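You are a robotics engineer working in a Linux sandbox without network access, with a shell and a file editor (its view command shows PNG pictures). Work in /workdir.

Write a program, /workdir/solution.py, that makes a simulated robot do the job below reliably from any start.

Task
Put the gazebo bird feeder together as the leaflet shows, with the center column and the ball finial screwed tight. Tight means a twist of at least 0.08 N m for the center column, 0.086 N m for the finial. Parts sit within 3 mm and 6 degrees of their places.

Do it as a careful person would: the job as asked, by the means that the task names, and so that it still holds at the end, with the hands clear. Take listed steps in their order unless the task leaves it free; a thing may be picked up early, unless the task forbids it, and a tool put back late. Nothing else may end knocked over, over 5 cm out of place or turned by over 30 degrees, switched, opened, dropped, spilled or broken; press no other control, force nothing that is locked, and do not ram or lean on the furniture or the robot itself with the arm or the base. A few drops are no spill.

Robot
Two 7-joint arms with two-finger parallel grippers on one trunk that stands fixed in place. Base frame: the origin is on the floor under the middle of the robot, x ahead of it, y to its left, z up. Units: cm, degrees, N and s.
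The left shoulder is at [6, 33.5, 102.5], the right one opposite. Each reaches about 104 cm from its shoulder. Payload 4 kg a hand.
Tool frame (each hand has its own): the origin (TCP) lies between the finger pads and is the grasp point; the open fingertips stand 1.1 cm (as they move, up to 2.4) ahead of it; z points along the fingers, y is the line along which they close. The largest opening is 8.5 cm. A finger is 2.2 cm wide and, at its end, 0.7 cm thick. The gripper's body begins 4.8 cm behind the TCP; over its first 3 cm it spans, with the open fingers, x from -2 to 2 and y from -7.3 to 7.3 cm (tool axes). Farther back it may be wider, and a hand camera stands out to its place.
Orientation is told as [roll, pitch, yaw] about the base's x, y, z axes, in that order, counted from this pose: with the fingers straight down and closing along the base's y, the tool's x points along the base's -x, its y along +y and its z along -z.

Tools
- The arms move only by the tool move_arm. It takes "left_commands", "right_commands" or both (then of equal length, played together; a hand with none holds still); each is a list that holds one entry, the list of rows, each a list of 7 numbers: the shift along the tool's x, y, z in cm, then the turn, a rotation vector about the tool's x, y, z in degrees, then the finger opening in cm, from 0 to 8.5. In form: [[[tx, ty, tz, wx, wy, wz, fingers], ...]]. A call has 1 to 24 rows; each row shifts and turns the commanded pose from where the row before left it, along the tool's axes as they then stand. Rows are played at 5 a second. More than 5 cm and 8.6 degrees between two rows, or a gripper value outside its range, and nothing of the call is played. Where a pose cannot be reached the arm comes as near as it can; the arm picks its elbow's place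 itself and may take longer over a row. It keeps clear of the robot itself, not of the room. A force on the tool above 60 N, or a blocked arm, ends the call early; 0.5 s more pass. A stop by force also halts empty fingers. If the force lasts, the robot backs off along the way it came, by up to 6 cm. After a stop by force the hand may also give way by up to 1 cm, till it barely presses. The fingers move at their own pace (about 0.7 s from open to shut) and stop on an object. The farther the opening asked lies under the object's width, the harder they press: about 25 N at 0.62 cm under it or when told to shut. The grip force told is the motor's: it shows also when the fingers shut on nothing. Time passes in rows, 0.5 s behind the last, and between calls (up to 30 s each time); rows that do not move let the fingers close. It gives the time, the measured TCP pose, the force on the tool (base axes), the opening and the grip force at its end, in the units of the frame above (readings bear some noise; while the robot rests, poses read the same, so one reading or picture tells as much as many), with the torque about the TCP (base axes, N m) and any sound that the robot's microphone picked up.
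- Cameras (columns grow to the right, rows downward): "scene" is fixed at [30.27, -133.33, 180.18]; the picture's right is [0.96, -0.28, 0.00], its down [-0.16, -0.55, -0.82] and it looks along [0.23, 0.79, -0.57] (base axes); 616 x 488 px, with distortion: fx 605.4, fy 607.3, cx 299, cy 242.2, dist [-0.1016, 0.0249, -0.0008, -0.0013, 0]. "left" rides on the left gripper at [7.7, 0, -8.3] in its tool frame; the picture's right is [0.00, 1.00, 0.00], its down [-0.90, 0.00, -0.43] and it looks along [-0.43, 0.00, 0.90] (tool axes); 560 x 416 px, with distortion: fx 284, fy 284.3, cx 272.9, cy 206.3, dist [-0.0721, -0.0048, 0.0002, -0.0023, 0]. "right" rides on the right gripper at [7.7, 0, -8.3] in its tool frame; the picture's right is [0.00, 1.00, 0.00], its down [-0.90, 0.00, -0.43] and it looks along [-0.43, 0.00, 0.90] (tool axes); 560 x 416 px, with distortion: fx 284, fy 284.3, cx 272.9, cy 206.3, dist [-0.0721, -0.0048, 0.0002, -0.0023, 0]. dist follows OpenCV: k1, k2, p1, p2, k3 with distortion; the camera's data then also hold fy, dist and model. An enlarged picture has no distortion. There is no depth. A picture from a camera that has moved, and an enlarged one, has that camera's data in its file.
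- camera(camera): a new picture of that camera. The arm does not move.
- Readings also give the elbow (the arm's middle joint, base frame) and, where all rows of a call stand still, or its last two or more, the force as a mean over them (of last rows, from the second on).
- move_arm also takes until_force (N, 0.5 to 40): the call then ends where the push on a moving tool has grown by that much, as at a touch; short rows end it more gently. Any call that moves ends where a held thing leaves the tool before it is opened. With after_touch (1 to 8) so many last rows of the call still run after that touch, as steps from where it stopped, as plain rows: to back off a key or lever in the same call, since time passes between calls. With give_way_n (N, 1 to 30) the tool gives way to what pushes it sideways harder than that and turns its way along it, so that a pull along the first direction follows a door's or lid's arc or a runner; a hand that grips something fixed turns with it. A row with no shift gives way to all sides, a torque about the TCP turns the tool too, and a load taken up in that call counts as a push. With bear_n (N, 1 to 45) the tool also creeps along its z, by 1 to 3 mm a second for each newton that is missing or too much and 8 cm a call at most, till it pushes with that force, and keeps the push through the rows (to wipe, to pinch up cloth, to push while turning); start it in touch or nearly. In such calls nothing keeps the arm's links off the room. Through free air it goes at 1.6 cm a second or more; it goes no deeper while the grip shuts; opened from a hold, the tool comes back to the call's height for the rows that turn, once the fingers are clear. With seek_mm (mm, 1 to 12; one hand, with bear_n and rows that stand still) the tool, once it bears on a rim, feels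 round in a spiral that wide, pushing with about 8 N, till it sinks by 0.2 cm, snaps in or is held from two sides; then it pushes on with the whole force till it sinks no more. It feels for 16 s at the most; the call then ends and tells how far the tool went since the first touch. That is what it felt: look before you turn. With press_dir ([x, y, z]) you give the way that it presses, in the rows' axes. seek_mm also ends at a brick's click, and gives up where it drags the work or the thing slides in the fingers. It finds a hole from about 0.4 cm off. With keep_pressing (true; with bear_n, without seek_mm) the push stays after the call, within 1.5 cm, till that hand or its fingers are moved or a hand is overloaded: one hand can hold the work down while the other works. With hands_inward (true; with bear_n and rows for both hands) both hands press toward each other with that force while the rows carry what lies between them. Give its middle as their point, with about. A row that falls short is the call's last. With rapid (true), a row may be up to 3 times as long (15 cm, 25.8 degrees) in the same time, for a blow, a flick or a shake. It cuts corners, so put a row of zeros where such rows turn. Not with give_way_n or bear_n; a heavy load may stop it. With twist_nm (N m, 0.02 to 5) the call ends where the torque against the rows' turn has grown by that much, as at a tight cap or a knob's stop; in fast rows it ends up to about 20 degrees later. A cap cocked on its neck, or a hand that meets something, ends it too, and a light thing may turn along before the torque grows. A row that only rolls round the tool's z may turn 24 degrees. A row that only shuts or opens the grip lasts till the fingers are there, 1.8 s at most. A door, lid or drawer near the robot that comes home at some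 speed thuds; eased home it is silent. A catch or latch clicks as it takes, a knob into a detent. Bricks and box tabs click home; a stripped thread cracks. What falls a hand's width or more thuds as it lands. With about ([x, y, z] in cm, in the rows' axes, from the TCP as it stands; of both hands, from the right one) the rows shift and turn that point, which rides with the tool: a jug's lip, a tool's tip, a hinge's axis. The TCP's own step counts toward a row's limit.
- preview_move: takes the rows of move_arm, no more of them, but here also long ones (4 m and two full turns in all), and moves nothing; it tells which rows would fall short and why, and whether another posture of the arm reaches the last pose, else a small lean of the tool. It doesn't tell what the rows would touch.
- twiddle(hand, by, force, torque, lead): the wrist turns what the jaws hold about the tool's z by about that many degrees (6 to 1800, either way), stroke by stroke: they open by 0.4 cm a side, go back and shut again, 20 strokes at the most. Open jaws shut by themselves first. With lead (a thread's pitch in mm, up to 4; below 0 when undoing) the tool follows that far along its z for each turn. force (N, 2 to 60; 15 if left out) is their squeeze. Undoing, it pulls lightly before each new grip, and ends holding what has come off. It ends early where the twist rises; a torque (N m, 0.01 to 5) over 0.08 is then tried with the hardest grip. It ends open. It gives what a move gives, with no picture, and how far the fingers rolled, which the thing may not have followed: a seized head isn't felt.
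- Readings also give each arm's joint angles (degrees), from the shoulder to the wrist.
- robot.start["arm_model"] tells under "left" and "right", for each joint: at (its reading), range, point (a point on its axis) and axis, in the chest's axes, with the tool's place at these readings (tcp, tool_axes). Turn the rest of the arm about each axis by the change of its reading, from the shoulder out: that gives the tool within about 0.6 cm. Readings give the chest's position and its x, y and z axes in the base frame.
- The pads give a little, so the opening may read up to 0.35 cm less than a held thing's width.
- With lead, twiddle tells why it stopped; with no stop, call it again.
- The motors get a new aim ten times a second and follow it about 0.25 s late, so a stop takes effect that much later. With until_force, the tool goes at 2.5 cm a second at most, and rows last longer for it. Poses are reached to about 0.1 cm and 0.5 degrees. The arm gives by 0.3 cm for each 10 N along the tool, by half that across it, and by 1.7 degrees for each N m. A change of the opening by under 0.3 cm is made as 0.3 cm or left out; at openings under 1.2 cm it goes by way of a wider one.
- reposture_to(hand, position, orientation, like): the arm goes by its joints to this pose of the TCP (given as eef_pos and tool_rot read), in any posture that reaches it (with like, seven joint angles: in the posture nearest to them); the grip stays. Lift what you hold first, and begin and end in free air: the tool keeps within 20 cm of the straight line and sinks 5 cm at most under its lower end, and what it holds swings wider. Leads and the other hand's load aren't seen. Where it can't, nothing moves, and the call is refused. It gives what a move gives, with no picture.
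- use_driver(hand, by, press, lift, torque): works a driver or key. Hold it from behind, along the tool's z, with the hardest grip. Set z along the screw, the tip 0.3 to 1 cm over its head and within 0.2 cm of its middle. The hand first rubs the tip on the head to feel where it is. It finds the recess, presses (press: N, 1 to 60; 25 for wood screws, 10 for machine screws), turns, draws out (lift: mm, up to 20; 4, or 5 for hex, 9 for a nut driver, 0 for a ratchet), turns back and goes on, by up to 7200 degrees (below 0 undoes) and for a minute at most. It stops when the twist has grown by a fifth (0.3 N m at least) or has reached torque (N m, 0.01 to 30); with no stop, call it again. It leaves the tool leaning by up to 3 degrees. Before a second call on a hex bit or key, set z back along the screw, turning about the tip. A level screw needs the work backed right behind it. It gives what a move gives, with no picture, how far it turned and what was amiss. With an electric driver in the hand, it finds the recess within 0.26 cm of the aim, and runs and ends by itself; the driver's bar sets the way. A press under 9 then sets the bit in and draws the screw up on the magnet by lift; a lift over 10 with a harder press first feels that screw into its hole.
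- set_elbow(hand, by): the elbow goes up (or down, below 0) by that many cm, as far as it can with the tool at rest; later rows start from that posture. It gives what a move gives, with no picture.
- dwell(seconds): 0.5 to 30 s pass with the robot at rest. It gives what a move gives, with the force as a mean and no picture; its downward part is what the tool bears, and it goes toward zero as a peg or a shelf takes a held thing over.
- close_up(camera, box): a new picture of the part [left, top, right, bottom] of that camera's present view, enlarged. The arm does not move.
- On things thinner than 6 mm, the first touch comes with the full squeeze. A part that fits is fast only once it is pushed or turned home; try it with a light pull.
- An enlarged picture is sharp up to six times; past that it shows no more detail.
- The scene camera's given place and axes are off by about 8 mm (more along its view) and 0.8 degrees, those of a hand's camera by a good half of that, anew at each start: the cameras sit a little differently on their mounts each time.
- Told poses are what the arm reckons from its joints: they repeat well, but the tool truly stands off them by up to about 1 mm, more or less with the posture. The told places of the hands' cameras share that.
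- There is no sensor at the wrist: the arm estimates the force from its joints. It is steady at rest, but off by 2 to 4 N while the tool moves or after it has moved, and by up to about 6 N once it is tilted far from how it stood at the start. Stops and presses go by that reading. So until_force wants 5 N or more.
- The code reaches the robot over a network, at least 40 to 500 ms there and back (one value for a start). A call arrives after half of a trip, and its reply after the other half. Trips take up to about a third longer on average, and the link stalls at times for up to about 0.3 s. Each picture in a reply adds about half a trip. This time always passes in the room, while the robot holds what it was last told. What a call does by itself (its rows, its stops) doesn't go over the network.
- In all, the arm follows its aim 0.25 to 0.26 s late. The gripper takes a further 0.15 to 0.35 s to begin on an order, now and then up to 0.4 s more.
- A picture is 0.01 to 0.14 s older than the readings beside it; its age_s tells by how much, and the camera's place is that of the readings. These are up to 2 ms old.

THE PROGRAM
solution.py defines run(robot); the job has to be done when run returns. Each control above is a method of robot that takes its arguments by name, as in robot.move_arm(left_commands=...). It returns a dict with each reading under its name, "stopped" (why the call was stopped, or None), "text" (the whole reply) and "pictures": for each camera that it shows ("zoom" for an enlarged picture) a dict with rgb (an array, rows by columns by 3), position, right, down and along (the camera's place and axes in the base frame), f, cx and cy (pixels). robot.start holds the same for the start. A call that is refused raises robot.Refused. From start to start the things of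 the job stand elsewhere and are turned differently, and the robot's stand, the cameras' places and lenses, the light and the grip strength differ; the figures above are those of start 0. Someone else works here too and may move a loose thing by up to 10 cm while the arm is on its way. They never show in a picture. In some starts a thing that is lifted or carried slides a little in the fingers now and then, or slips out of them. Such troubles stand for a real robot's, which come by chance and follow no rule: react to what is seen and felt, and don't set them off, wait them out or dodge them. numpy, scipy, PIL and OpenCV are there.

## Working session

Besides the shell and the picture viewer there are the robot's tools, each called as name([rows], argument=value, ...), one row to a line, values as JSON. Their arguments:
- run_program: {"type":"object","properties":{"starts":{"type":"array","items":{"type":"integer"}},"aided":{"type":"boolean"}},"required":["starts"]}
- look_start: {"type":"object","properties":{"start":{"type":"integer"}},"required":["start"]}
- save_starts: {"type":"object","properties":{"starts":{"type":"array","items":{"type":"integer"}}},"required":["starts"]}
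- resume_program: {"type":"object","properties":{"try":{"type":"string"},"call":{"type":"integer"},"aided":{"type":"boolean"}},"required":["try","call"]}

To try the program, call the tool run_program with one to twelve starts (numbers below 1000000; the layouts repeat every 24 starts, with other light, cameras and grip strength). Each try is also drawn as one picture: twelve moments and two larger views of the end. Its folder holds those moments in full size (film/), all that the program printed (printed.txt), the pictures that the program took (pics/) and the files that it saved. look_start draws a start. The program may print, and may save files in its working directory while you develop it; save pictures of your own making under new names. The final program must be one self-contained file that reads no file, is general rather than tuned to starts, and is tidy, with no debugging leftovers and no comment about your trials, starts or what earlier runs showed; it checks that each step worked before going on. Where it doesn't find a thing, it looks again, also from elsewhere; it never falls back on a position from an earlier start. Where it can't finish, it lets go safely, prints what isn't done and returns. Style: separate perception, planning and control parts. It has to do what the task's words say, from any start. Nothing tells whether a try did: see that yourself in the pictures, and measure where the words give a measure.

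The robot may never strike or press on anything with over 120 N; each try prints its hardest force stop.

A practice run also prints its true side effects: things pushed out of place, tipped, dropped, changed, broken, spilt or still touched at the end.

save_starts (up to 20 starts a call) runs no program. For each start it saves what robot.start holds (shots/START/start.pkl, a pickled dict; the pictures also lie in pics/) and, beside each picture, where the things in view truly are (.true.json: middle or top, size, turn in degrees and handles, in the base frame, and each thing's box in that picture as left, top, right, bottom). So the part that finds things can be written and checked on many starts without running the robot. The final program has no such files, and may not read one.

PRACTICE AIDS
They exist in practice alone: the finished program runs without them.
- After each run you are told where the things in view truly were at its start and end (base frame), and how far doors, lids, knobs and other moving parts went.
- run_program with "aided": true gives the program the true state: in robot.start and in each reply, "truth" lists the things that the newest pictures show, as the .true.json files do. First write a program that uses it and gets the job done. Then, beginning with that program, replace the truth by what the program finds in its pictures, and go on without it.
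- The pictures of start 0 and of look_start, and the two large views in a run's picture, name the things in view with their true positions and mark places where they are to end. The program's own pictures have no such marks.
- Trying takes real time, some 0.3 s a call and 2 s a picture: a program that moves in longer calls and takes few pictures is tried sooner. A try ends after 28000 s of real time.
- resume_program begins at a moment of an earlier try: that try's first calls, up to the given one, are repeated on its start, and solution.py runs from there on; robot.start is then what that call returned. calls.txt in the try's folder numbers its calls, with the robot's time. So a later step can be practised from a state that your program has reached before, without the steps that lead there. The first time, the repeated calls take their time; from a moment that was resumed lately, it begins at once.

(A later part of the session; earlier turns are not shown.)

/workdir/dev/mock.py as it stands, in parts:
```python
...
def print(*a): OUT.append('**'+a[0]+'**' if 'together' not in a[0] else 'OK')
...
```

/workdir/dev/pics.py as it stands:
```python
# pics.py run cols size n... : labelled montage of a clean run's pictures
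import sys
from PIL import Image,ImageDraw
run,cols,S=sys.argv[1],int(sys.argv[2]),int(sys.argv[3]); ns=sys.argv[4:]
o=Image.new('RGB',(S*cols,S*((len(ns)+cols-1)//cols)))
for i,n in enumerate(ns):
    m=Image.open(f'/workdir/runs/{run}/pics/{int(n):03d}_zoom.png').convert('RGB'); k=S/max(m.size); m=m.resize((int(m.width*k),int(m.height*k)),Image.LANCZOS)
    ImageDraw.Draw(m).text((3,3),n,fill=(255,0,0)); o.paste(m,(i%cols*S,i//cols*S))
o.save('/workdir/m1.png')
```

```bash
cd /workdir; cat src/40_control.py
```

```text
# ======================================================================================================
# Control
# ======================================================================================================

READING_ZERO = np.diag([-1.0, 1.0, -1.0])
PICTURE_SIZE = np.array([560, 416])
LENS_FOCAL, LENS_CENTRE, LENS_BEND = 284.0, (272.9, 206.3), -0.072
WIDE_BOX = (30, 0, 530, 330)
SQUEEZE = 1.0
PACE, CARRYING_PACE = 3.5, 1.4
LONGEST_LEG = 28.0
ALOFT = 120.0
INLAND = (16.0, 0.0, -3.0)


class Mishap(Exception):
    """Something did not go as planned, so that the robot has to look again before it goes on."""


class Rig:
    """The robot with its latest readings."""

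    def __init__(self, robot):
        self.robot, self.reading = robot, dict(robot.start)
        self.mounts = {side: np.zeros(6) for side in SIDES}
        self.arms = {side: Arm(self, side) for side in SIDES}

    def call(self, control, **arguments):
        """Use one of the robot's controls. What the hands hold is taken to move with them."""
        before = [(arm, arm.tool) for arm in self.arms.values() if arm.load]
        try:
            reply = getattr(self.robot, control)(**arguments)
        except self.robot.Refused as refusal:
            raise Mishap(f"{control} was refused: {refusal}") from refusal
        self.reading.update(reply)
        for arm, tool in before:
            arm.load.move(arm.tool * tool.inverse())
        return reply


class Arm:
    """One arm with its gripper and camera."""

    def __init__(self, rig, side):
        self.rig, self.side = rig, side
        self.opening = min(self.width, 8.5)
        self.load = self.grasp = None
        self.squint = np.zeros(3)  # to be added to where this camera, from afar, sees the other hand's work

    def reading(self, name):
        return np.array(self.rig.reading[f"{self.side}_{name}"], float)

    @property
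    def other(self):
        return next(arm for arm in self.rig.arms.values() if arm is not self)

    @property
    def tool(self):
        axes = Rotation.from_euler("xyz", self.reading("tool_rot"), degrees=True).as_matrix() @ READING_ZERO
        return Frame(self.reading("eef_pos"), axes)

    @property
    def width(self):
        return float(self.reading("grip_width"))

    @property
    def joints(self):
        return self.reading("joint angles")

    @property
    def hand(self):
        return Thing(hand_kind(round(min(self.width, 8.5), 1)), self.tool)

    @property
    def limbs(self):
        return limbs(self.side, self.tool, self.reading("elbow"))

    @property
    def load_guesses(self):
        """That the load sits in the fingers as it did, and that it has slid."""
        return Guess.held(self.load, self.tool, 0.06, 0.6), Guess.held(self.load, self.tool, 0.5, 6)

    def look(self, points=None):
        """A view of the points, or a wide one. Gives None where they lie outside the camera's field."""
        frame = WIDE_BOX
        if points is not None:
            local = (self.tool * CAMERA_ON_TOOL).into(points)
            rays = local[:, :2] / np.maximum(local[:, 2:], 0.55 * length(local[:, :2])[:, None])
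            pixels = rays * (1 + LENS_BEND * length(rays)[:, None] ** 2) * LENS_FOCAL + LENS_CENTRE
            pixels = pixels[((pixels > 0) & (pixels < PICTURE_SIZE)).all(1)]
            if len(pixels) < 10:
                return None
            middle, half = (pixels.min(0) + pixels.max(0)) / 2, np.maximum(np.ptp(pixels, axis=0) / 2 + 8, 36)
            frame = (*np.maximum(middle - half, 0), *np.minimum(middle + half, PICTURE_SIZE))
        reply = self.rig.call("close_up", camera=self.side, box=[int(edge) for edge in frame])
        return View(reply["pictures"]["zoom"], self.side, self.rig.mounts, [self.hand, self.other.hand])

    def play(self, tools, **stops):
        """Move as from the first of the tool placements through the others. Gives why it was stopped, or None."""
        steps = tools[:-1].inverse() * tools[1:]
        rows = np.c_[steps.p, turn_of(steps.R), np.full(len(steps), self.opening)]
        for chunk in np.array_split(rows, -(-len(rows) // 24)):
            reply = self.rig.call("move_arm", **{f"{self.side}_commands": [chunk.tolist()]}, **stops)
            self.check_load()
            if reply["stopped"]:
                return reply["stopped"]
        return None

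    def check_load(self):
        if self.load and self.width < self.grasp.width - 0.45:
            name, self.load = self.load.kind.name, None
            raise Mishap(f"the {name} slipped out of the fingers")

    def glide(self, goal, pace=PACE, **stops):
        """Move straight to the goal, at most pace cm a row, starting and ending gently."""
        start = self.tool
        rows = max(length(goal.p - start.p) / pace, length(turn_of(goal.R @ start.R.T)) / min(8.0, 4 * pace))
        ramp = [] if stops or rows < 1 else [0.3, 0.7]
        shares = np.cumsum([0.0] + ramp + [1.0] * int(np.ceil(max(rows - len(ramp), 0.1))) + ramp[::-1])
        return self.play(between(start, goal, shares / shares[-1]), **stops)

    def feel(self, goal, force=10, pace=0.5):
        """Move straight to the goal until something resists. Tells whether the hand got there."""
        self.glide(goal, pace, until_force=force)
        return length(self.tool.p - goal.p) < 0.35

    def travel(self, goal, things):
        """Go to the goal by a way that is clear of the things and of the other hand."""
        things = [thing for thing in things if thing is not self.load] + [self.other.hand]
        for _ in range(3):
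            if effort(self.tool, goal) < 1.0:
                return
            hand = hand_kind(round(min(max(self.width, self.opening), 8.5), 1)).shape
            route = Trip(self.side, self.tool, goal, hand, self.load, things, self.other.limbs).plan()
            if route is None:
                raise Mishap(f"the {self.side} hand has no clear way")
            if not self.follow(route):
                self.reposture()
        if effort(self.tool, goal) > 1.5:
            raise Mishap(f"the {self.side} hand fell short")

    def follow(self, route):
        """Go along the route in short legs, between which the elbow is kept up. Tells whether the hand got through."""
        for corner in route:
            for station in between(self.tool, corner, int(effort(self.tool, corner) / LONGEST_LEG) + 1):
                self.raise_elbow(tolerance=35)
                if self.glide(station, CARRYING_PACE if self.load else PACE):
                    raise Mishap(f"the {self.side} hand was stopped on its way")
                if effort(self.tool, station) > 1.5:
                    return False
        return True

    def rise(self):
        """Go straight up, above everything on the table if the arm reaches that high."""
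        tools = self.tool.shifted(along(UP, np.arange(parked(self.side).p[2] - self.tool.p[2], 0, -2)))
        tools = tools[posture(self.side, tools)[1] < 70]
        if len(tools):
            self.glide(tools[0], 2.0)

    def reposture(self):
        """Rise, swing the whole arm higher still about its shoulder, and go by the joints to the parked posture."""
        self.rise()
        pivot = shoulder(self.side)
        swings = along(unit(np.cross(self.tool.p - pivot, UP)), np.linspace(0, max(ALOFT - self.tool.p[2], 0), 20))
        self.play(Frame(pivot, turn(swings)) * self.tool.shifted(-pivot))
        for joints in np.linspace(self.joints, posture(self.side, parked(self.side))[0], 7)[1:]:
            goal = reached_by(self.side, joints)
            angles = Rotation.from_matrix(goal.R @ READING_ZERO).as_euler("xyz", degrees=True)
            self.rig.call("reposture_to", hand=self.side, position=goal.p.tolist(), orientation=angles.tolist(),
                          like=joints.tolist())
            self.check_load()

    def raise_elbow(self, tolerance=20):
        if abs(self.joints[ELBOW_SWIVEL]) > tolerance:
            self.rig.call("set_elbow", hand=self.side, by=30)

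    def park(self, things):
        """Go out of the other hand's way. A load waits well over the table."""
        self.travel(parked(self.side).shifted(INLAND if self.load else 0), things)
        if not self.load:
            self.set_fingers(8.5)
        self.raise_elbow()
        if abs(self.joints - posture(self.side, self.tool)[0]).max() > 45:
            self.reposture()

    def set_fingers(self, opening):
        if opening != self.opening or abs(self.width - opening) > 0.3:
            self.opening = opening
            self.play(spin(np.zeros(2)))

    def close_in(self, goal, grasp):
        """Bring the open fingers around a part, the last bit in short moves that make up for the arm's lag."""
        self.grasp = grasp
        for short in (2.5, 0.6, 0):
            station = goal * Frame(UP * -short)
            if not (self.feel(station) or self.feel(station)):
                raise Mishap(f"the {self.side} hand's fingers met something")

    def grip(self):
        """Close on a part and tell whether it is there, as wide as it should be."""
        width = self.grasp.width
        self.set_fingers(round(width - SQUEEZE, 2) if width > 2 else 0.0)
        return -0.45 < self.width - width < 0.3

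    def let_go(self):
        self.load = None
        self.set_fingers(self.grasp.opening)

    def leave(self):
        """Let go, and draw the hand back along its fingers."""
        self.let_go()
        self.glide(self.tool * STAND_OFF, 1.2)
        self.grasp = None

    def wind(self, axis, hold, sweep, strokes):
        """Turn what stands between the fingers clockwise about the upright axis, stroke by stroke, bearing down on it.

        Gives the mean torque about that axis at the ends of the strokes.
        """
        forth, torques = axis * spin(np.linspace(0, -sweep, int(sweep / 7.5) + 1)) * hold, []
        for _ in range(strokes):
            self.play(Frame.join([self.tool, forth[::-1]]))
            if length(self.tool.p - forth[0].p) > 0.2:
                self.glide(forth[0])
            ready = effort(self.tool, forth[0]) < 1.5 and self.grip()
            if not ready or self.play(Frame.join([forth[0], forth[1:].shifted(UP * -0.2)])):
                raise Mishap("a stroke of the screwing failed")
            torques.append(self.reading("wrist_torque")[2])
            self.let_go()
        return np.mean(torques)
```

```bash
cd /workdir; python3 - <<'E'
import os,re
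calls=[l.split() for l in open('runs/062_start253/calls.txt')]
cu=[int(c[0]) for c in calls if c[3]=='close_up']
pics=sorted(int(f.split('_')[0]) for f in os.listdir('runs/062_start253/pics') if f.endswith('zoom.png'))
print(len(cu),len(pics))
print([(c,p) for c,p in zip(cu,pics) if 490<c<620])
E
python3 dev/pics.py 062_start253 4 500 577 578 582 583 589 590 606 607 610 611 617 618
```

```text
314 314
[(491, 546), (492, 547), (498, 553), (499, 554), (509, 565), (521, 577), (522, 578), (526, 582), (527, 583), (533, 589), (534, 590), (540, 597), (549, 606), (550, 607), (553, 610), (554, 611), (560, 617), (561, 618), (564, 621), (573, 631), (574, 632), (577, 635), (578, 636), (584, 642), (585, 643), (591, 649), (602, 661), (603, 662), (606, 665), (607, 666), (612, 671), (613, 672), (618, 677), (619, 678)]
```

View /workdir/m1.png

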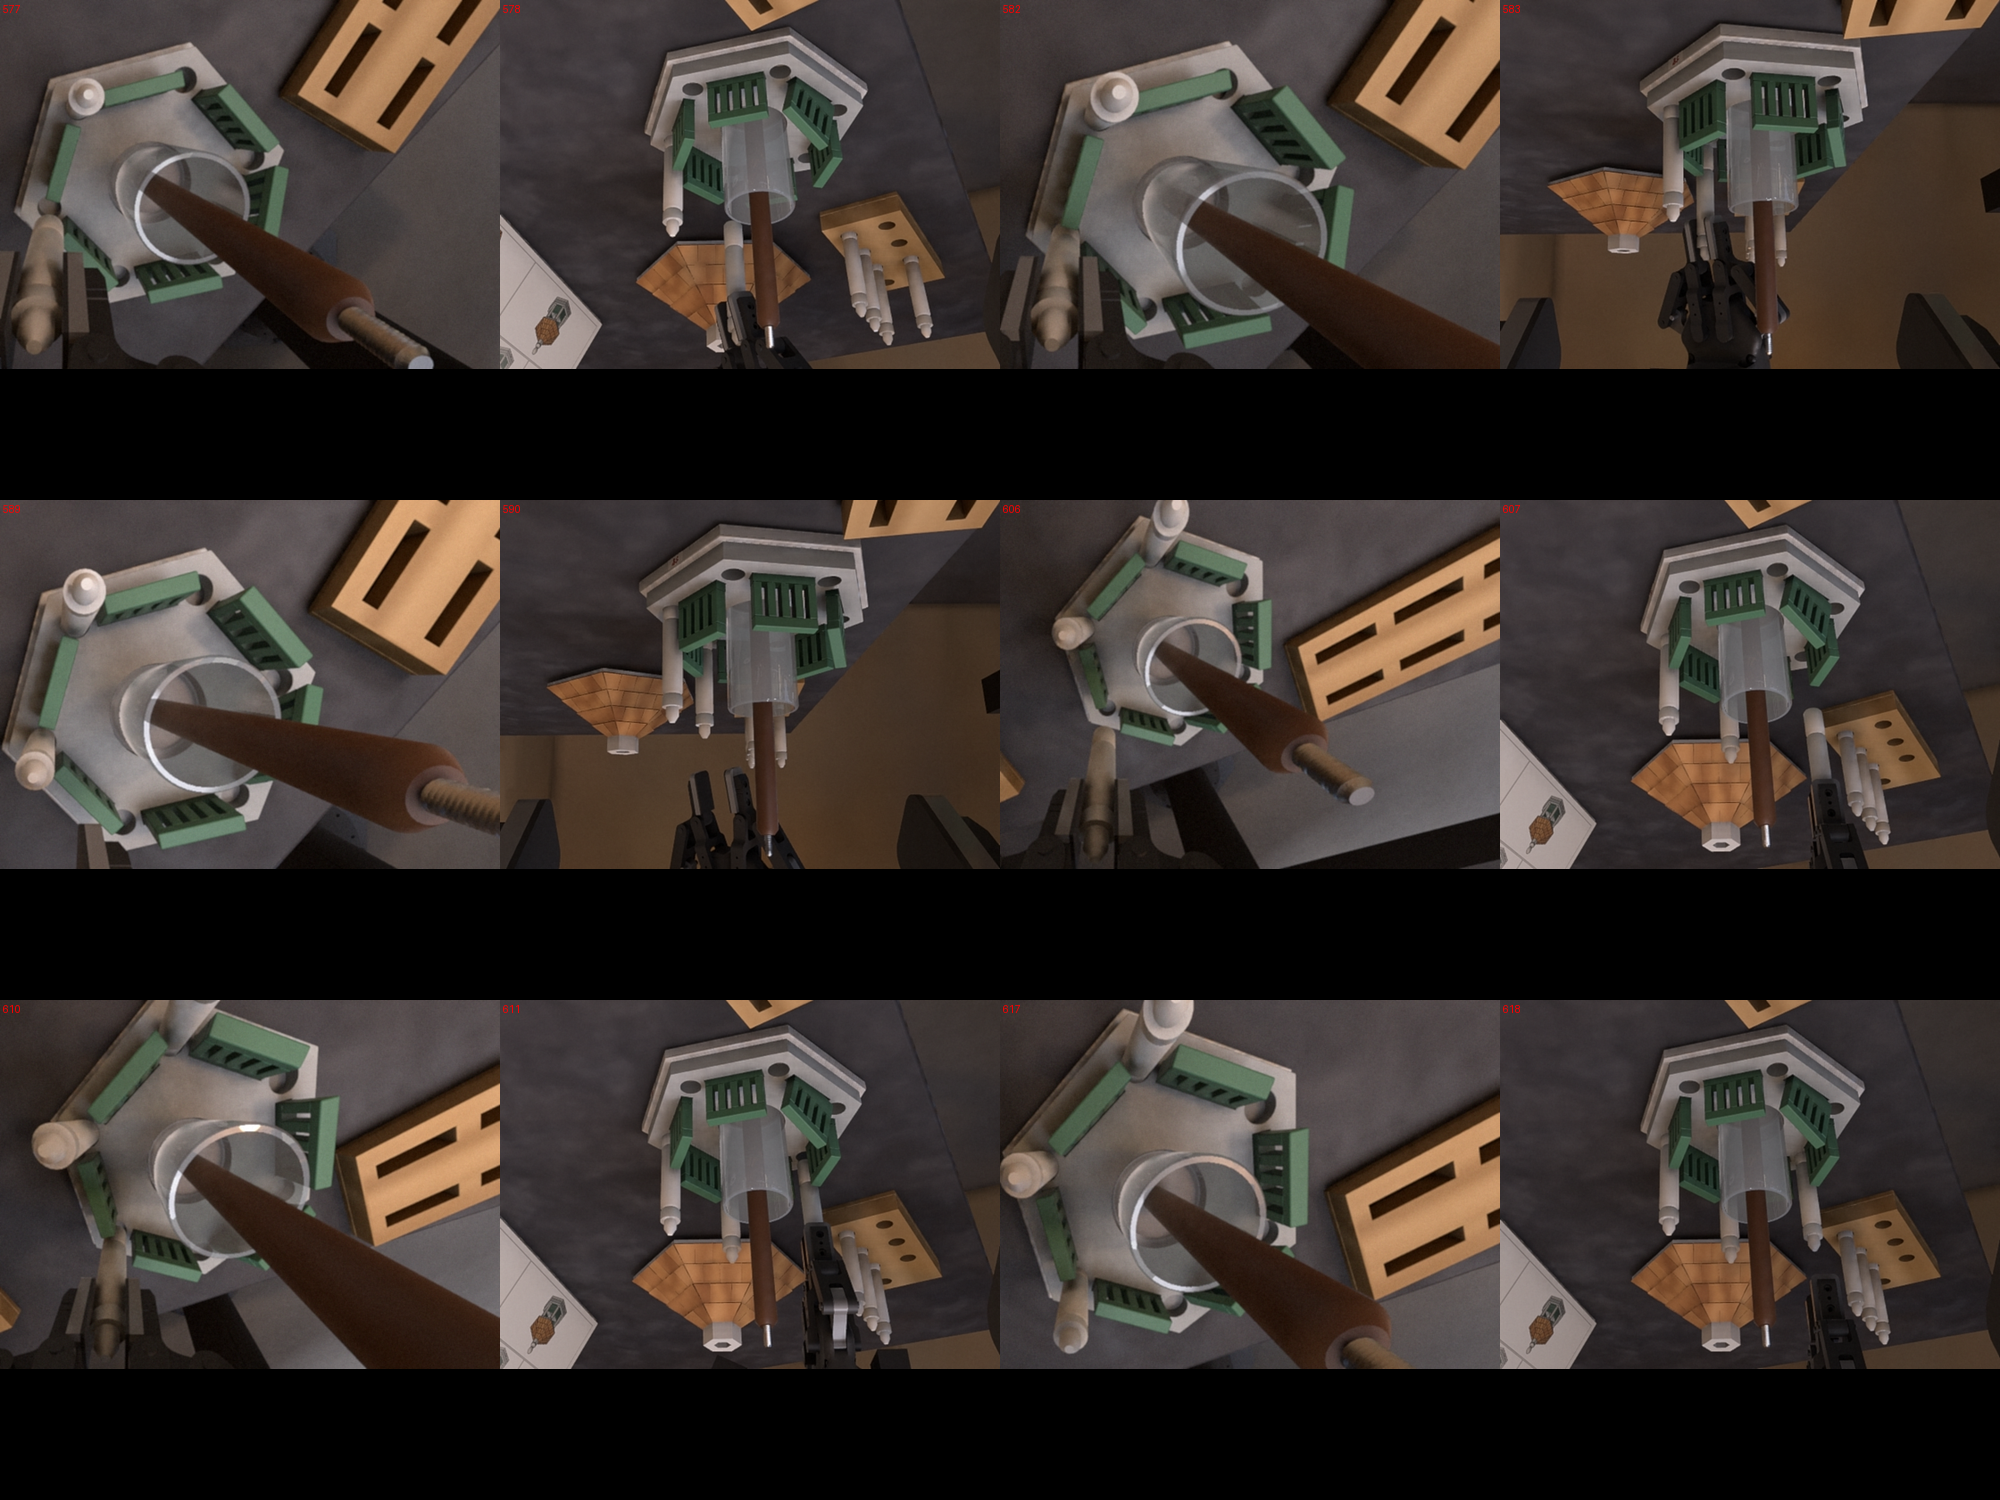

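```bash
cd /workdir; cat dev/t_219b.py; cat dev/common.py; cat src/20_perception.py
```

```text
import sys; sys.argv.append('x')
exec(open('/workdir/dev/t_219.py').read())
def scene():
    mounts,w=pickle.load(open('/tmp/w219.pkl','rb')); world=[unpack(x) for x in w]
    base=world[0]; base.move_to(Frame.upright((61.6,-0.2,74),148))
    for s in STEPS[:8]: base.riders.append(Thing(s.kind,base.frame*s.seat))
    for p in ((61.9,7),(55.5,3.6),(68,3.2)):
        f=min((base.frame*s for s in POST_SEATS),key=lambda f:length(f.p[:2]-p)); base.riders.append(Thing(POST,f))
    world[3].riders=[]; world[4].riders=[r for r in world[4].riders if r.kind is POST and min(length(r.frame.p[:2]-(60.8,28.7)),length(r.frame.p[:2]-(59.9,20)))<1]
    return mounts,world
def views_of(n,mounts):
    hands=[Thing(hand_kind(1.5),tool(n,'left')),Thing(hand_kind(8.5),tool(n+1,'right'))]
    return [View(pic(n),'left',mounts,hands),View(pic(n+1),'right',mounts,hands[::-1])]
HOLD=GRASPS[POST][0].tool
if __name__=='__main__' and len(sys.argv)==2:
  allv=[]
  for n in (900,904,910):
    mounts,world=scene(); views=views_of(n,mounts); T=tool(n,'left')
    part=Thing(POST,T*HOLD.inverse()); world.append(part); things=families(world); base=world[0]
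    track([(Guess.resting(base,.15,1),Guess.resting(base,.8,12)),(Guess.held(part,T,.06,.6),Guess.held(part,T,.5,6))],views,things)
    print(n,'base',base.frame.p,support(base.family,views,things),'post',part.frame.p,part.frame.z,[support([part],[v],things) for v in views])
    overlay(views,[part],things,out=f'/tmp/a{n}.png')
    s=find_held(part,T,views,things); print('   held',s,part.frame.p,part.frame.z,[support([part],[v],things) for v in views])
    overlay(views,[part],things,out=f'/tmp/b{n}.png')
  o=Image.new('RGB',(2240,416*3))
  for i,n in enumerate((900,904,910)):
    o.paste(Image.open(f'/tmp/a{n}.png'),(0,416*i)); o.paste(Image.open(f'/tmp/b{n}.png'),(1120,416*i))
  o.save('/workdir/m1.png')
import os; os.environ['OMP_NUM_THREADS']='1'; os.environ['OPENBLAS_NUM_THREADS']='1'
import glob,pickle,time,sys
for fn in sorted(glob.glob(os.environ.get('SRC','/workdir/src')+'/[0-8]*.py')): exec(compile(open(fn).read(),fn,'exec'))
from PIL import Image
np.set_printoptions(precision=2,suppress=True,linewidth=200)
def hands_of(r):
    return [Thing(hand_kind(round(min(8.5,r[s+'_grip_width']),1)),Frame(r[s+'_eef_pos'],Rotation.from_euler('xyz',r[s+'_tool_rot'],degrees=True).as_matrix()@np.diag([-1.,1,-1]))) for s in('left','right')]
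def overlay(views,members,things,out='/workdir/m1.png',cols=3,scale=1):
    ims=[]
    for v in views:
        P,T=v.edges_of(members,things); im=cv2.resize(np.clip(v.rgb,0,255).astype(np.uint8),None,fx=scale,fy=scale,interpolation=cv2.INTER_CUBIC)
        if len(P):
            _,off,st,noise=v.nearest_edges(P,T,0.1); ok=(abs(off)<2.2*noise)&(st>.15)&(v.edginess(P,T,.1)>.1)
            for u,o in zip((v.project(P)[0]+.5)*scale-.5,ok): cv2.circle(im,(int(u[0]*16),int(u[1]*16)),10,(0,255,255) if o else (255,0,0),-1,cv2.LINE_AA,4)
        ims.append(Image.fromarray(im))
    W=max(m.width for m in ims);H=max(m.height for m in ims); cols=min(cols,len(ims))
    o=Image.new('RGB',(W*cols,H*((len(ims)+cols-1)//cols)))
    for i,m in enumerate(ims): o.paste(m,((i%cols)*W,(i//cols)*H))
    o.save(out)
TRUE={'base':'feeder base','eave ring':'eave ring','roof':'shingle roof','seed tube':'seed tube','post':'gazebo post','railing':'gazebo railing'}
def err(t,truth):
    c=[x for x in truth if x['name']==TRUE.get(t.kind.name)]
    if not c: return None
    x=min(c,key=lambda x:length(np.array(x['centre'])-t.middle)); return np.r_[(t.frame.p-x['centre'])[:2],wrap(t.frame.yaw-x['yaw'],t.kind.period) if t.kind.period else 0]
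KINDS={k.name:k for k in (BASE,COLUMN,TUBE,RAILING,POST,RING,ROOF,FINIAL,RAILING_RACK,POST_RACK,LEAFLET)}
def unpack(x):
    t=Thing(KINDS[x[0]],Frame(x[1],x[2])); t.riders=[unpack(r) for r in x[3]]; return t
def load_view(fn,mounts=None):
    d=pickle.load(open(fn,'rb')); p=dict(d['pic']); p['rgb']=cv2.imdecode(p['rgb'],-1)
    v=View(p,d['side'],mounts or d['mounts'],hands_of(d['reading'])); v.data=d
    return v,[unpack(x) for x in d['world']]
# ======================================================================================================
# Perception: colours tell roughly where a thing lies, its edges tell exactly
# ======================================================================================================

CELL = 0.5
TABLE_GRID = np.moveaxis(np.mgrid[42:118:CELL, -70:70:CELL, TABLE:TABLE + 1][..., 0], 0, -1)
WORK_AREA = TABLE_GRID[12:-32:4, 8:-8:4].reshape(-1, 3)
VIEW_DOUBT = np.full(6, 0.04)
MOUNT_DOUBT = np.array([0.3, 0.3, 0.8, 0.5, 0.5, 0.5])
EDGE_WAYS = 8
DARK = 40
BETWEEN_PADS = np.array(list(itertools.product((-0.8, 0, 0.8), (0,), (-1, 0, 1, 1.9))))


class View:
    """An enlarged picture with its camera's place, and the robot's hands as they stood."""

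    def __init__(self, picture, side, mounts, hands):
        u, _, vt = np.linalg.svd(np.array([picture["right"], picture["down"], picture["along"]]).T)
        self.told = Frame(picture["position"], u @ vt)
        self.side, self.mounts, self.hands = side, mounts, hands
        self.correct(mounts[side])
        self.focal, self.centre = picture["f"], np.array([picture["cx"], picture["cy"]])
        self.rgb = cv2.GaussianBlur(np.asarray(picture["rgb"], np.float32), (0, 0), 0.9)
        self.size = np.array(self.rgb.shape[1::-1])
        self.slopes = np.gradient(np.log(self.rgb + DARK), axis=(1, 0))
        self.grain = max(float(np.median(length(np.hypot(*self.slopes)))), 0.004)
        self.edge_maps = {}

    def correct(self, correction):
        self.correction, self.camera = correction, self.told * Frame.step(correction)

    def shift(self, shift):
        self.told = self.told.shifted(shift)
        self.correct(self.correction)

    def project(self, points):
        """Pixels of the points, and the cm that a pixel spans there."""
        local = self.camera.into(points)
        scale = np.maximum(local[..., 2], 1.0) / self.focal
        return local[..., :2] / scale[..., None] + self.centre, scale

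    def shows(self, pixels):
        return ((pixels > 3) & (pixels < self.size - 4)).all(-1)

    def read(self, layers, pixels, layer=0):
        u, v = np.moveaxis(np.clip(pixels.round(), 0, self.size - 1).astype(int), -1, 0)
        return layers[layer, v, u]

    def edge_map(self, slack):
        """For each direction, how clearly an edge runs that way within so many pixels, from 0 to 255."""
        if 0 not in self.edge_maps:
            normals = heading(np.arange(EDGE_WAYS) * 180 / EDGE_WAYS + 90).astype(np.float32)
            across = np.array([length(self.slopes[0] * x + self.slopes[1] * y) for x, y, _ in normals])
            excess = np.maximum(across - 1.8 * np.roll(across, EDGE_WAYS // 2, 0) - self.grain, 0)
            self.edge_maps[0] = (255 * excess / (excess + 2 * self.grain)).round().astype(np.uint8)
        if slack not in self.edge_maps:
            disc = cv2.getStructuringElement(cv2.MORPH_ELLIPSE, (2 * slack + 1, 2 * slack + 1))
            self.edge_maps[slack] = np.array([cv2.GaussianBlur(cv2.dilate(layer, disc), (0, 0), slack * 0.6)
                                              for layer in self.edge_maps[0]])
        return self.edge_maps[slack]

    def edginess(self, points, tangents, slack):
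        """How clearly the picture has each of these edges, give or take slack cm."""
        pixels, scale = self.project(points)
        way = bearing(self.project(points + 0.05 * tangents)[0] - pixels) * EDGE_WAYS / 180
        layers = self.edge_map(int(min(slack / np.median(scale), 20)))
        return self.read(layers, pixels, way.round().astype(int) % EDGE_WAYS) / 255 * self.shows(pixels)

    def nearest_edges(self, points, tangents, reach):
        """For each model edge: the direction across it, how many cm off the picture's edge lies, and how surely."""
        pixels, scale = self.project(points)
        run = unit(self.project(points + 0.05 * tangents)[0] - pixels)
        across = run[:, ::-1] * (-1, 1)
        span = max(reach / np.median(scale), 2.0)
        steps = np.arange(-np.ceil(span) - 2, np.ceil(span) + 3)
        grid = (pixels[:, None] + across[:, None] * steps[:, None]).astype(np.float32)
        profile = np.mean([cv2.remap(self.rgb, grid + (k * run[:, None]).astype(np.float32), None, cv2.INTER_CUBIC,
                                     borderMode=cv2.BORDER_REPLICATE) for k in (-1.5, 0, 1.5)], 0)
        slope = length(profile[:, 2:] - profile[:, :-2]) / 2
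        before, peak, after, steps = slope[:, :-2], slope[:, 1:-1], slope[:, 2:], steps[2:-2]
        contrast = peak / (profile[:, 2:-2].mean(2) + DARK)
        strength = ((peak >= before) & (peak > after)) * np.clip(contrast / self.grain / 4 - 0.35, 0, 1)
        best = np.arange(len(points)), (strength * np.exp(-(steps / span) ** 2)).argmax(1)
        offset = steps[best[1]] + (before - after)[best] / np.minimum((before - 2 * peak + after)[best], -1e-9) / 2
        normal = np.c_[across, -(across * (pixels - self.centre)).sum(1) / self.focal] @ self.camera.R.T
        return normal, offset * scale, strength[best] * self.shows(pixels), np.hypot(0.04, 0.4 * scale)

    def sees(self, points, things):
        return self.shows(self.project(points)[0]) & in_sight(self.camera.p, points, self.hands + things)

    def edges_of(self, members, things):
        """Points and directions of the members' edges that this view can show."""
        outlines = [(m.frame, *m.kind.shape.outline(m.frame.into(self.camera.p))) for m in members]
        points = np.vstack([frame.out(p[0]) for frame, p, _ in outlines])
        tangents = np.vstack([t[0] @ frame.R.T for frame, _, t in outlines])
        seen = self.sees(points, list({*things, *members}))
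        seen &= length(np.cross(tangents, unit(points - self.camera.p))) > 0.25
        return points[seen], tangents[seen]

    def colours(self):
        """For each colour of the kit, how much each pixel has it. The table top is the standard."""
        spots = WORK_AREA[self.sees(WORK_AREA, [])]
        table = self.read(self.rgb[None], self.project(spots)[0]) if len(spots) > 20 else self.rgb.reshape(-1, 3)
        red, green, blue = np.moveaxis(np.log((self.rgb + 4) / (np.percentile(table, 40, 0) + 4)), -1, 0)

        def above(value, low, high):
            return np.clip((value - low) / (high - low), 0, 1)[None].astype(np.float16)

        warm, leafy = above(red - blue, 0.25, 0.5), above(green - np.maximum(red, blue), 0.05, 0.2)
        plain = (1 - warm) * (1 - leafy)
        return {"white": plain * above(green, 0.3, 0.7), "wood": warm * above(red, 0.0, 0.4), "green": leafy,
                "brown": warm * above(-green, -0.4, 0.0),
                "glass": (1 - warm) * above(green - red, 0.02, 0.1) * above(blue - green, -0.2, -0.1)}

    def without(self, things):
        """A copy of the view in which the things' edges are rubbed out and their colours tell nothing."""
        points, tangents = self.edges_of(things, things)
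        strokes = self.project(np.stack([points - 0.3 * tangents, points + 0.3 * tangents], 1))[0]
        kept = cv2.polylines(free_map(self, [])[0], strokes.round().astype(np.int32), False, 0, 3)
        rest = copy.copy(self)
        rest.edge_maps = {0: self.edge_map(0) * kept}
        rest.colours = {colour: np.where(free_map(self, [t for t in things if t.kind.colour == colour]), layer, 0.4)
                        for colour, layer in self.colours.items()}
        return rest


def in_sight(eye, points, things):
    """Which of the points none of the things hides from the eye."""
    seen = np.ones(len(points), bool)
    for thing in things:
        if seen.any():
            start = eye + 2.5 * unit(points[seen] - eye)
            margin = 0.15 if thing.kind.name == "hand" else -0.06
            seen[seen] = ~thing.kind.shape.hides(thing.frame.into(start), thing.frame.into(points[seen]), margin)
    return seen


@dataclass
class Guess:
    """A thing whose placement is in doubt by so much: shifts along, and turns about, the axes.

    The doubt is centred on where the thing stands, unless it is expected elsewhere.
    """
    thing: Thing
    axes: Frame
    doubt: tuple
    expected: Frame = None

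    @staticmethod
    def resting(thing, shift, yaw):
        return Guess(thing, Frame(thing.middle), (shift, shift, 0.03, 0.01, 0.01, yaw))

    @staticmethod
    def held(thing, tool, slide, swing):
        """Between the pads a thing can slide and swing, and only a ball can roll as well."""
        roll = swing / 2 if thing.kind is FINIAL else 0.12
        return Guess(thing, tool * Frame(UP), (slide, 0.03, slide, roll, swing, roll))


def best_step(members, axes, doubt, views, things):
    """The step, within the doubt, that brings the members' edges into best agreement with the pictures."""
    edges = [(view, *view.edges_of(members, things)) for view in views]
    stride = 1 + sum(len(points) for _, points, _ in edges) // 300
    edges = [(view, points[::stride], tangents[::stride]) for view, points, tangents in edges if len(points)]
    best = np.zeros((1, 6))
    for spread in (1.0, 0.35, 0.12) if edges else ():
        trials = np.vstack([best, best[DICE.integers(len(best), size=700)] + DICE.normal(0, spread, (700, 6))])
        motions = axes.motion(trials * doubt)
        slack = 0.3 * spread * max(doubt[:3])
        scores = np.hstack([view.edginess(motions.out(points), tangents @ motions.R.swapaxes(1, 2), slack)
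                            for view, points, tangents in edges]).mean(1) - 0.004 * (trials ** 2).sum(1)
        best = trials[np.argsort(-scores)[:10]]
    return best[0] * doubt


def search(guess, views, things):
    """Move the guessed thing to the best place within its doubt."""
    guess.thing.move(guess.axes.motion(best_step(guess.thing.family, guess.axes, guess.doubt, views, things)))
    fit([guess], views, things, (0.25, 0.15, 0.1))


def fit(guesses, views, things, reaches=(0.3, 0.2, 0.12, 0.08), free_mounts=False):
    """Lay the guessed things' edges on those in the pictures by robust least squares.

    Each view's place is an unknown too and, with free_mounts, so is how each camera sits on its hand.
    """
    mounts = views[0].mounts
    sides = list(mounts) if free_mounts else []
    doubt = np.array([g.doubt for g in guesses] + [VIEW_DOUBT] * len(views) + [MOUNT_DOUBT] * len(sides))
    origins = [g.thing.frame if g.expected is None else g.expected for g in guesses]
    starts = [g.axes.inverse() * g.thing.frame * origin.inverse() * g.axes for g, origin in zip(guesses, origins)]
    state = np.array([np.r_[start.p, turn_of(start.R)] for start in starts]
                     + [view.correction - mounts[view.side] for view in views] + [mounts[side] for side in sides])

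    def effect(axes, points, normals):
        normals = normals @ axes.R
        return np.c_[normals, np.radians(np.cross(axes.into(points), normals))]

    for reach in reaches:
        rows = []
        for (i, guess), (j, view) in itertools.product(enumerate(guesses), enumerate(views, len(guesses))):
            points, tangents = view.edges_of(guess.thing.family, things)
            if len(points):
                normals, *match = view.nearest_edges(points, tangents, reach)
                effects = np.zeros((len(points),) + state.shape)
                effects[:, i] = effect(guess.axes, points, normals)
                effects[:, j] = -effect(view.camera, points, normals)
                if free_mounts:
                    effects[:, sides.index(view.side) - len(sides)] = effects[:, j]
                rows.append((effects.reshape(len(points), -1), *match))
        if not rows:
            return
        effects, offsets, strength, noise = (np.concatenate(column) for column in zip(*rows))
        change = np.zeros(state.size)
        for tolerance in (reach, reach / 2, reach / 4):
            misfit = (offsets - effects @ change) / np.maximum(tolerance, noise)
            weights = strength / noise ** 2 / (1 + misfit ** 2) ** 2
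            change = np.linalg.solve(effects.T * weights @ effects + np.diag(doubt.ravel() ** -2.0),
                                     effects.T @ (weights * offsets) - (state / doubt ** 2).ravel())
        state = state + change.reshape(state.shape)
        mounts.update(zip(sides, state[len(guesses) + len(views):]))
        for guess, origin, step in zip(guesses, origins, state):
            guess.thing.move_to(guess.axes.motion(step) * origin)
        for view, step in zip(views, state[len(guesses):]):
            view.correct(mounts[view.side] + step)


def support(members, views, things):
    """The share of the members' edges that the pictures bear out, and how many edge points could be seen."""
    found = []
    for view in views:
        points, tangents = view.edges_of(members, things)
        if len(points):
            _, offsets, strength, noise = view.nearest_edges(points, tangents, 0.1)
            aligned = view.edginess(points, tangents, 0.1) > 0.1
            found += list(aligned & (abs(offsets) < 2.2 * noise) & (strength > 0.15))
    return (np.mean(found) if found else 0.0), len(found)


def colour_scores(model, placements, views, things):
    """How well the model, placed each way on each cell of the table, covers its colours and leaves none around."""
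    masks = [free_map(view, things) for view in views]

    @functools.cache
    def layer(colour, height):
        total = count = 0
        for view, mask in zip(views, masks):
            pixels = view.project(TABLE_GRID + UP * height)[0]
            free = view.shows(pixels) * view.read(mask, pixels).astype(np.float32)
            total, count = total + view.read(view.colours[colour], pixels) * free, count + free
        return np.pad(total / (count + 0.3), 50).astype(np.float32)

    skin = model.kind.shape.skin
    outward = unit(skin - skin.mean(0))
    fringe = np.vstack([skin + 1.5 * outward, skin - 1.5 * outward])
    heights = placements[0].out(fringe)[:, 2] - placements[0].out(skin)[:, 2].min()
    probes = [(fringe[(model.kind.shape.distance(fringe) > 0.8) & (abs(heights - 1) < 1.5)], model.kind.colour, -0.7)]
    colours = sorted({member.kind.colour for member in model.family})
    for colour in colours:
        points = np.vstack([m.skin * 0.9 + m.middle * 0.1 if m is model else m.skin * 0.4 + m.middle * 0.6
                            for m in model.family if m.kind.colour == colour])
        points = model.frame.into(points)
        probes.append((points[points[:, 2] < 9] if model.kind is LEAFLET else points, colour, 1 / len(colours)))
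    scores = np.zeros((len(placements),) + TABLE_GRID.shape[:2], np.float32)
    for points, colour, weight in probes:
        for score, placed in zip(scores, placements.out(DICE.permutation(points)[:90])):
            for i, j, height in (placed / (CELL, CELL, 1) + (50, 50, 0)).round().astype(int):
                score += weight / len(placed) * layer(colour, height)[i:i + len(score), j:j + score.shape[1]]
    return scores.reshape(len(placements), -1)


def free_map(view, things):
    """Marks the pixels that neither the hands nor the known things cover."""
    free = np.ones(view.size[::-1], np.uint8)
    for thing in view.hands + things:
        for piece in thing.kind.shape.pieces:
            pixels, scale = view.project(thing.frame.out(piece.points))
            if scale.min() * view.focal > 1.5:
                cv2.fillConvexPoly(free, cv2.convexHull(pixels.round().astype(np.int32)), 0)
    return free[None]


def edge_score(kind, frames, views, slack):
    total = count = 0
    for view in views:
        points, tangents = kind.shape.outline(frames.into(view.camera.p))
        chosen = DICE.permutation(points.shape[1])[:80]
        points, tangents = frames.out(points[:, chosen]), tangents[:, chosen] @ frames.R.swapaxes(1, 2)
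        total = total + view.edginess(points, tangents, slack).mean(1)
        count = count + view.shows(view.project(points)[0]).mean(1)
    return total / (count + 0.3)


def find(thing, views, things):
    """Look all over the table for the thing. Puts it at the likeliest place and gives its support there."""
    kind, findings = thing.kind, []
    widest = max(thing.family, key=lambda member: length(member.kind.shape.corners[:, :2]).max())
    seat = thing.frame.inverse() * widest.frame
    for rest in kind.rests:
        yaws = np.arange(0, 360, 7.5) if thing.riders else rest_yaws(kind, rest, 7.5)
        placements = spin(yaws) * centred(kind, rest)
        colours = colour_scores(widest, placements * seat, views, things)
        way, cell = top = np.unravel_index(np.argsort(-colours, None)[:1500], colours.shape)
        places, colours = TABLE_GRID.reshape(-1, 3)[cell], colours[top]
        frames = placements[way].shifted(places)
        scores = colours + edge_score(widest.kind, frames * seat, views, 0.4)
        for _ in range(4):
            i = scores.argmax()
            thing.move_to(frames[i])
            for view in views:
                view.correct(view.mounts[view.side])
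            search(Guess.resting(thing, 1.5 if kind is LEAFLET else 0.6, 5), views, things)
            share, count = support(thing.family, views, things)
            findings.append((share * count / (count + 20) + colours[i], thing.frame))
            scores[(length(places - places[i]) < 2.5) & (abs(wrap(way - way[i], len(yaws))) < 3)] = -np.inf
    frame = max(findings, key=lambda finding: finding[0])[1]
    return best_of(thing, frame * spin(np.arange(0, 360, kind.period if thing.riders else 360)), views, things)


@functools.cache
def colour_probes(kind):
    """Points just under a part's surface, and as many a little off it."""
    skin = kind.shape.skin
    chosen = DICE.permutation(skin)[:30]
    under = np.array([skin[length(skin - point) < 1.7].mean(0) for point in chosen])
    return np.vstack([under, chosen + 1.2 * unit(chosen - under)])


def likeness(kind, frames, start, views, things, slack):
    """How likely a part that fell from the start lies each way: by colour, edges, free room and nearness."""
    probes, total, count = frames.out(colour_probes(kind)), 0, 0
    for view in views:
        pixels = view.project(probes)[0]
        shown = view.shows(pixels).astype(np.float32)
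        total, count = total + view.read(view.colours[kind.colour], pixels) * shown, count + shown
    (within, around), points = np.split(total / (count + 0.5), 2, 1), np.split(probes, 2, 1)[0]
    buried = points[..., 2] < TABLE
    for thing in things:
        close = (abs(points - thing.middle) < np.ptp(thing.skin, axis=0) / 2).all(-1)
        buried[close] |= thing.kind.shape.distance(thing.frame.into(points[close])) < 0
    colour = (within * ~buried).mean(1) - 0.7 * around.mean(1)
    way = length((points - start.p)[..., :2]).min(1)
    return colour + 2.5 * edge_score(kind, frames, views, slack) - (way / 25) ** 2 + frames.z @ start.z / 10


def tumble(kind, start, shift, swing, views, things):
    """The likeliest placement of a part that fell from the start, straying and turning by about so much."""
    middle, count = Frame(kind.shape.skin.mean(0)), 5000
    agility = np.repeat([1, np.degrees(1.5 / length(middle.into(kind.shape.skin)).max())], 3)
    frames = start * middle.motion(DICE.normal(0, np.repeat([shift, swing], 3), (count, 6)))
    heights = max(headroom(kind.shape, start), 3) * DICE.uniform(0, 1, count) ** 2
    frames = frames.shifted(along(UP, heights - headroom(kind.shape, frames)))
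    for spread, kept in np.geomspace((min(swing / 15, 1.2), 200), (0.1, 10), 9):
        best = frames[np.argsort(-likeness(kind, frames, start, views, things, 0.08 + 0.3 * spread))[:int(kept)]]
        changes = middle.motion(DICE.normal(0, spread * DICE.uniform(0.2, 1.5, (1200, 1)), (1200, 6)) * agility)
        frames = Frame.join([best, best[DICE.integers(len(best), size=1200)] * changes])
    return frames[0]


def find_fallen(thing, start, hints, views, things):
    """Look for a part that fell from the start: at the hinted places, and standing or leaning any way around it.

    Puts it at the likeliest place and gives its support there.
    """
    kind, leftovers, findings = thing.kind, [view.without(things) for view in views], []

    def weigh(bonus):
        share, count = support([thing], leftovers, things)
        score = likeness(kind, thing.frame[None], start, leftovers, things, 0.1)[0]
        findings.append((score + 3 * share * count / (count + 10) + bonus, thing.frame))

    middle = Frame(kind.shape.skin.mean(0) * UP)
    upsets = middle * Frame(R=turn(along(Y_AXIS, np.arange(0, 360, 90 if kind is RAILING else 180)))) * middle.inverse()
    landings = [tumble(kind, start, *spread, leftovers, things) for spread in ((1.5, 5), (2, 25), (4, 120), (10, 120))]
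    for frame in Frame.join([landing * upsets for landing in landings + [thing.frame]]):
        thing.move_to(frame)
        for doubt in ((0.3, 0.3, 0.8, 4, 4, 4), (0.15, 0.15, 0.4, 2, 2, 2)):
            search(Guess(thing, thing.frame * middle, doubt), leftovers, things)
        weigh(0)
    for frame in hints:
        thing.move_to(frame)
        confirm(thing, leftovers, things)
        weigh(0.25)
    thing.move_to(grounded(kind.shape, max(findings, key=lambda finding: finding[0])[1]))
    return best_of(thing, [thing.frame], leftovers, things)


def find_held(thing, tool, views, things):
    """The support for a part in the hand. Where that is weak, it is first looked for swung far, and then slid far."""

    def try_out(frames, slide, swing, least_merit):
        findings = [(least_merit, thing.frame)]
        for frame in frames:
            thing.move_to(frame)
            search(Guess.held(thing, tool, slide, swing), views, things)
            agreeing, seen = support([thing], views, things)
            if thing.kind.shape.distance(thing.frame.into(tool.out(BETWEEN_PADS))).min() < 0.3:
                findings.append(((agreeing - 0.55) * seen, thing.frame))
        thing.move_to(max(findings, key=lambda finding: finding[0])[1])
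        return support([thing], views, things)

    share, count = support([thing], views, things)
    if share < 0.5:
        swings = (tool * Frame(UP)).motion(along(np.r_[0, 0, 0, Y_AXIS], np.arange(-105, 106, 15)))
        share, count = try_out(swings * thing.frame, 0.8, 8, 9)
    if share < 0.8:
        slides = Frame(along(UP, (-3, -2, -1, 1, 2, 3)))
        share, count = try_out(thing.frame * slides, 0.4, 2, max(share - 0.55, 0) * count + 12)
    return share


def calibrate(views):
    """Work out how the cameras sit on the hands, from the kit's larger things as they saw them from several sides."""
    for _ in range(2):
        found = []
        for thing in [Thing(kind, Frame()) for kind in (BASE, RING, ROOF, RAILING_RACK, POST_RACK)]:
            find(thing, views, families(found))
            found.append(thing)
        members = families(found)
        for view in views:
            view.correct(view.correction - best_step(members, view.camera, MOUNT_DOUBT, [view], members))
        for reaches in ((0.6, 0.6, 0.4, 0.3), (0.5, 0.3, 0.2, 0.1, 0.1)):
            fit([Guess.resting(thing, 1, 5) for thing in found], views, members, reaches, free_mounts=True)


def disagreement(thing, views, things):
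    """How far the first of two views sees a thing from where the second does. Nothing unless both see it well."""
    expected, places = thing.frame, []
    for view in views:
        search(Guess.resting(thing, 0.8, 12), [view], things)
        share, count = support(thing.family, [view], things)
        if share > 0.6 and count > 300:
            places.append(thing.frame.p)
        thing.move_to(expected)
    return places[0] - places[1] if len(places) == 2 else np.zeros(3)


def track(guesses, views, things):
    """Update things from new views. Each comes with a narrow guess, and a wide one that counts if clearly better."""
    chosen = []
    for narrow, wide in guesses:
        thing, expected = narrow.thing, narrow.thing.frame
        fit([narrow], views, things)
        nearby, unmoved = thing.frame, support(thing.family, views, things)[0]
        search(wide, views, things)
        share, count = support(thing.family, views, things)
        gain = (share - unmoved) * count
        if gain < 3:
            thing.move_to(nearby)
        chosen.append(wide if gain > 6 + 0.05 * count else replace(narrow, expected=expected))
    fit(chosen, views, things, (0.15, 0.15, 0.12, 0.08))


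def confirm(thing, views, things):
    """The support for the thing's being where it is thought to be."""
    fit([Guess.resting(thing, 0.15, 1)], views, things)
    return support(thing.family, views, things)


def best_of(thing, frames, views, things):
    """Put the thing at the one of these places that the pictures bear out best, and give its support there."""
    findings = []
    for frame in frames:
        thing.move_to(frame)
        share, count = confirm(thing, views, things)
        findings.append((share * count / (count + 5), thing.frame))
    share, frame = max(findings, key=lambda finding: finding[0])
    thing.move_to(frame)
    return share
```

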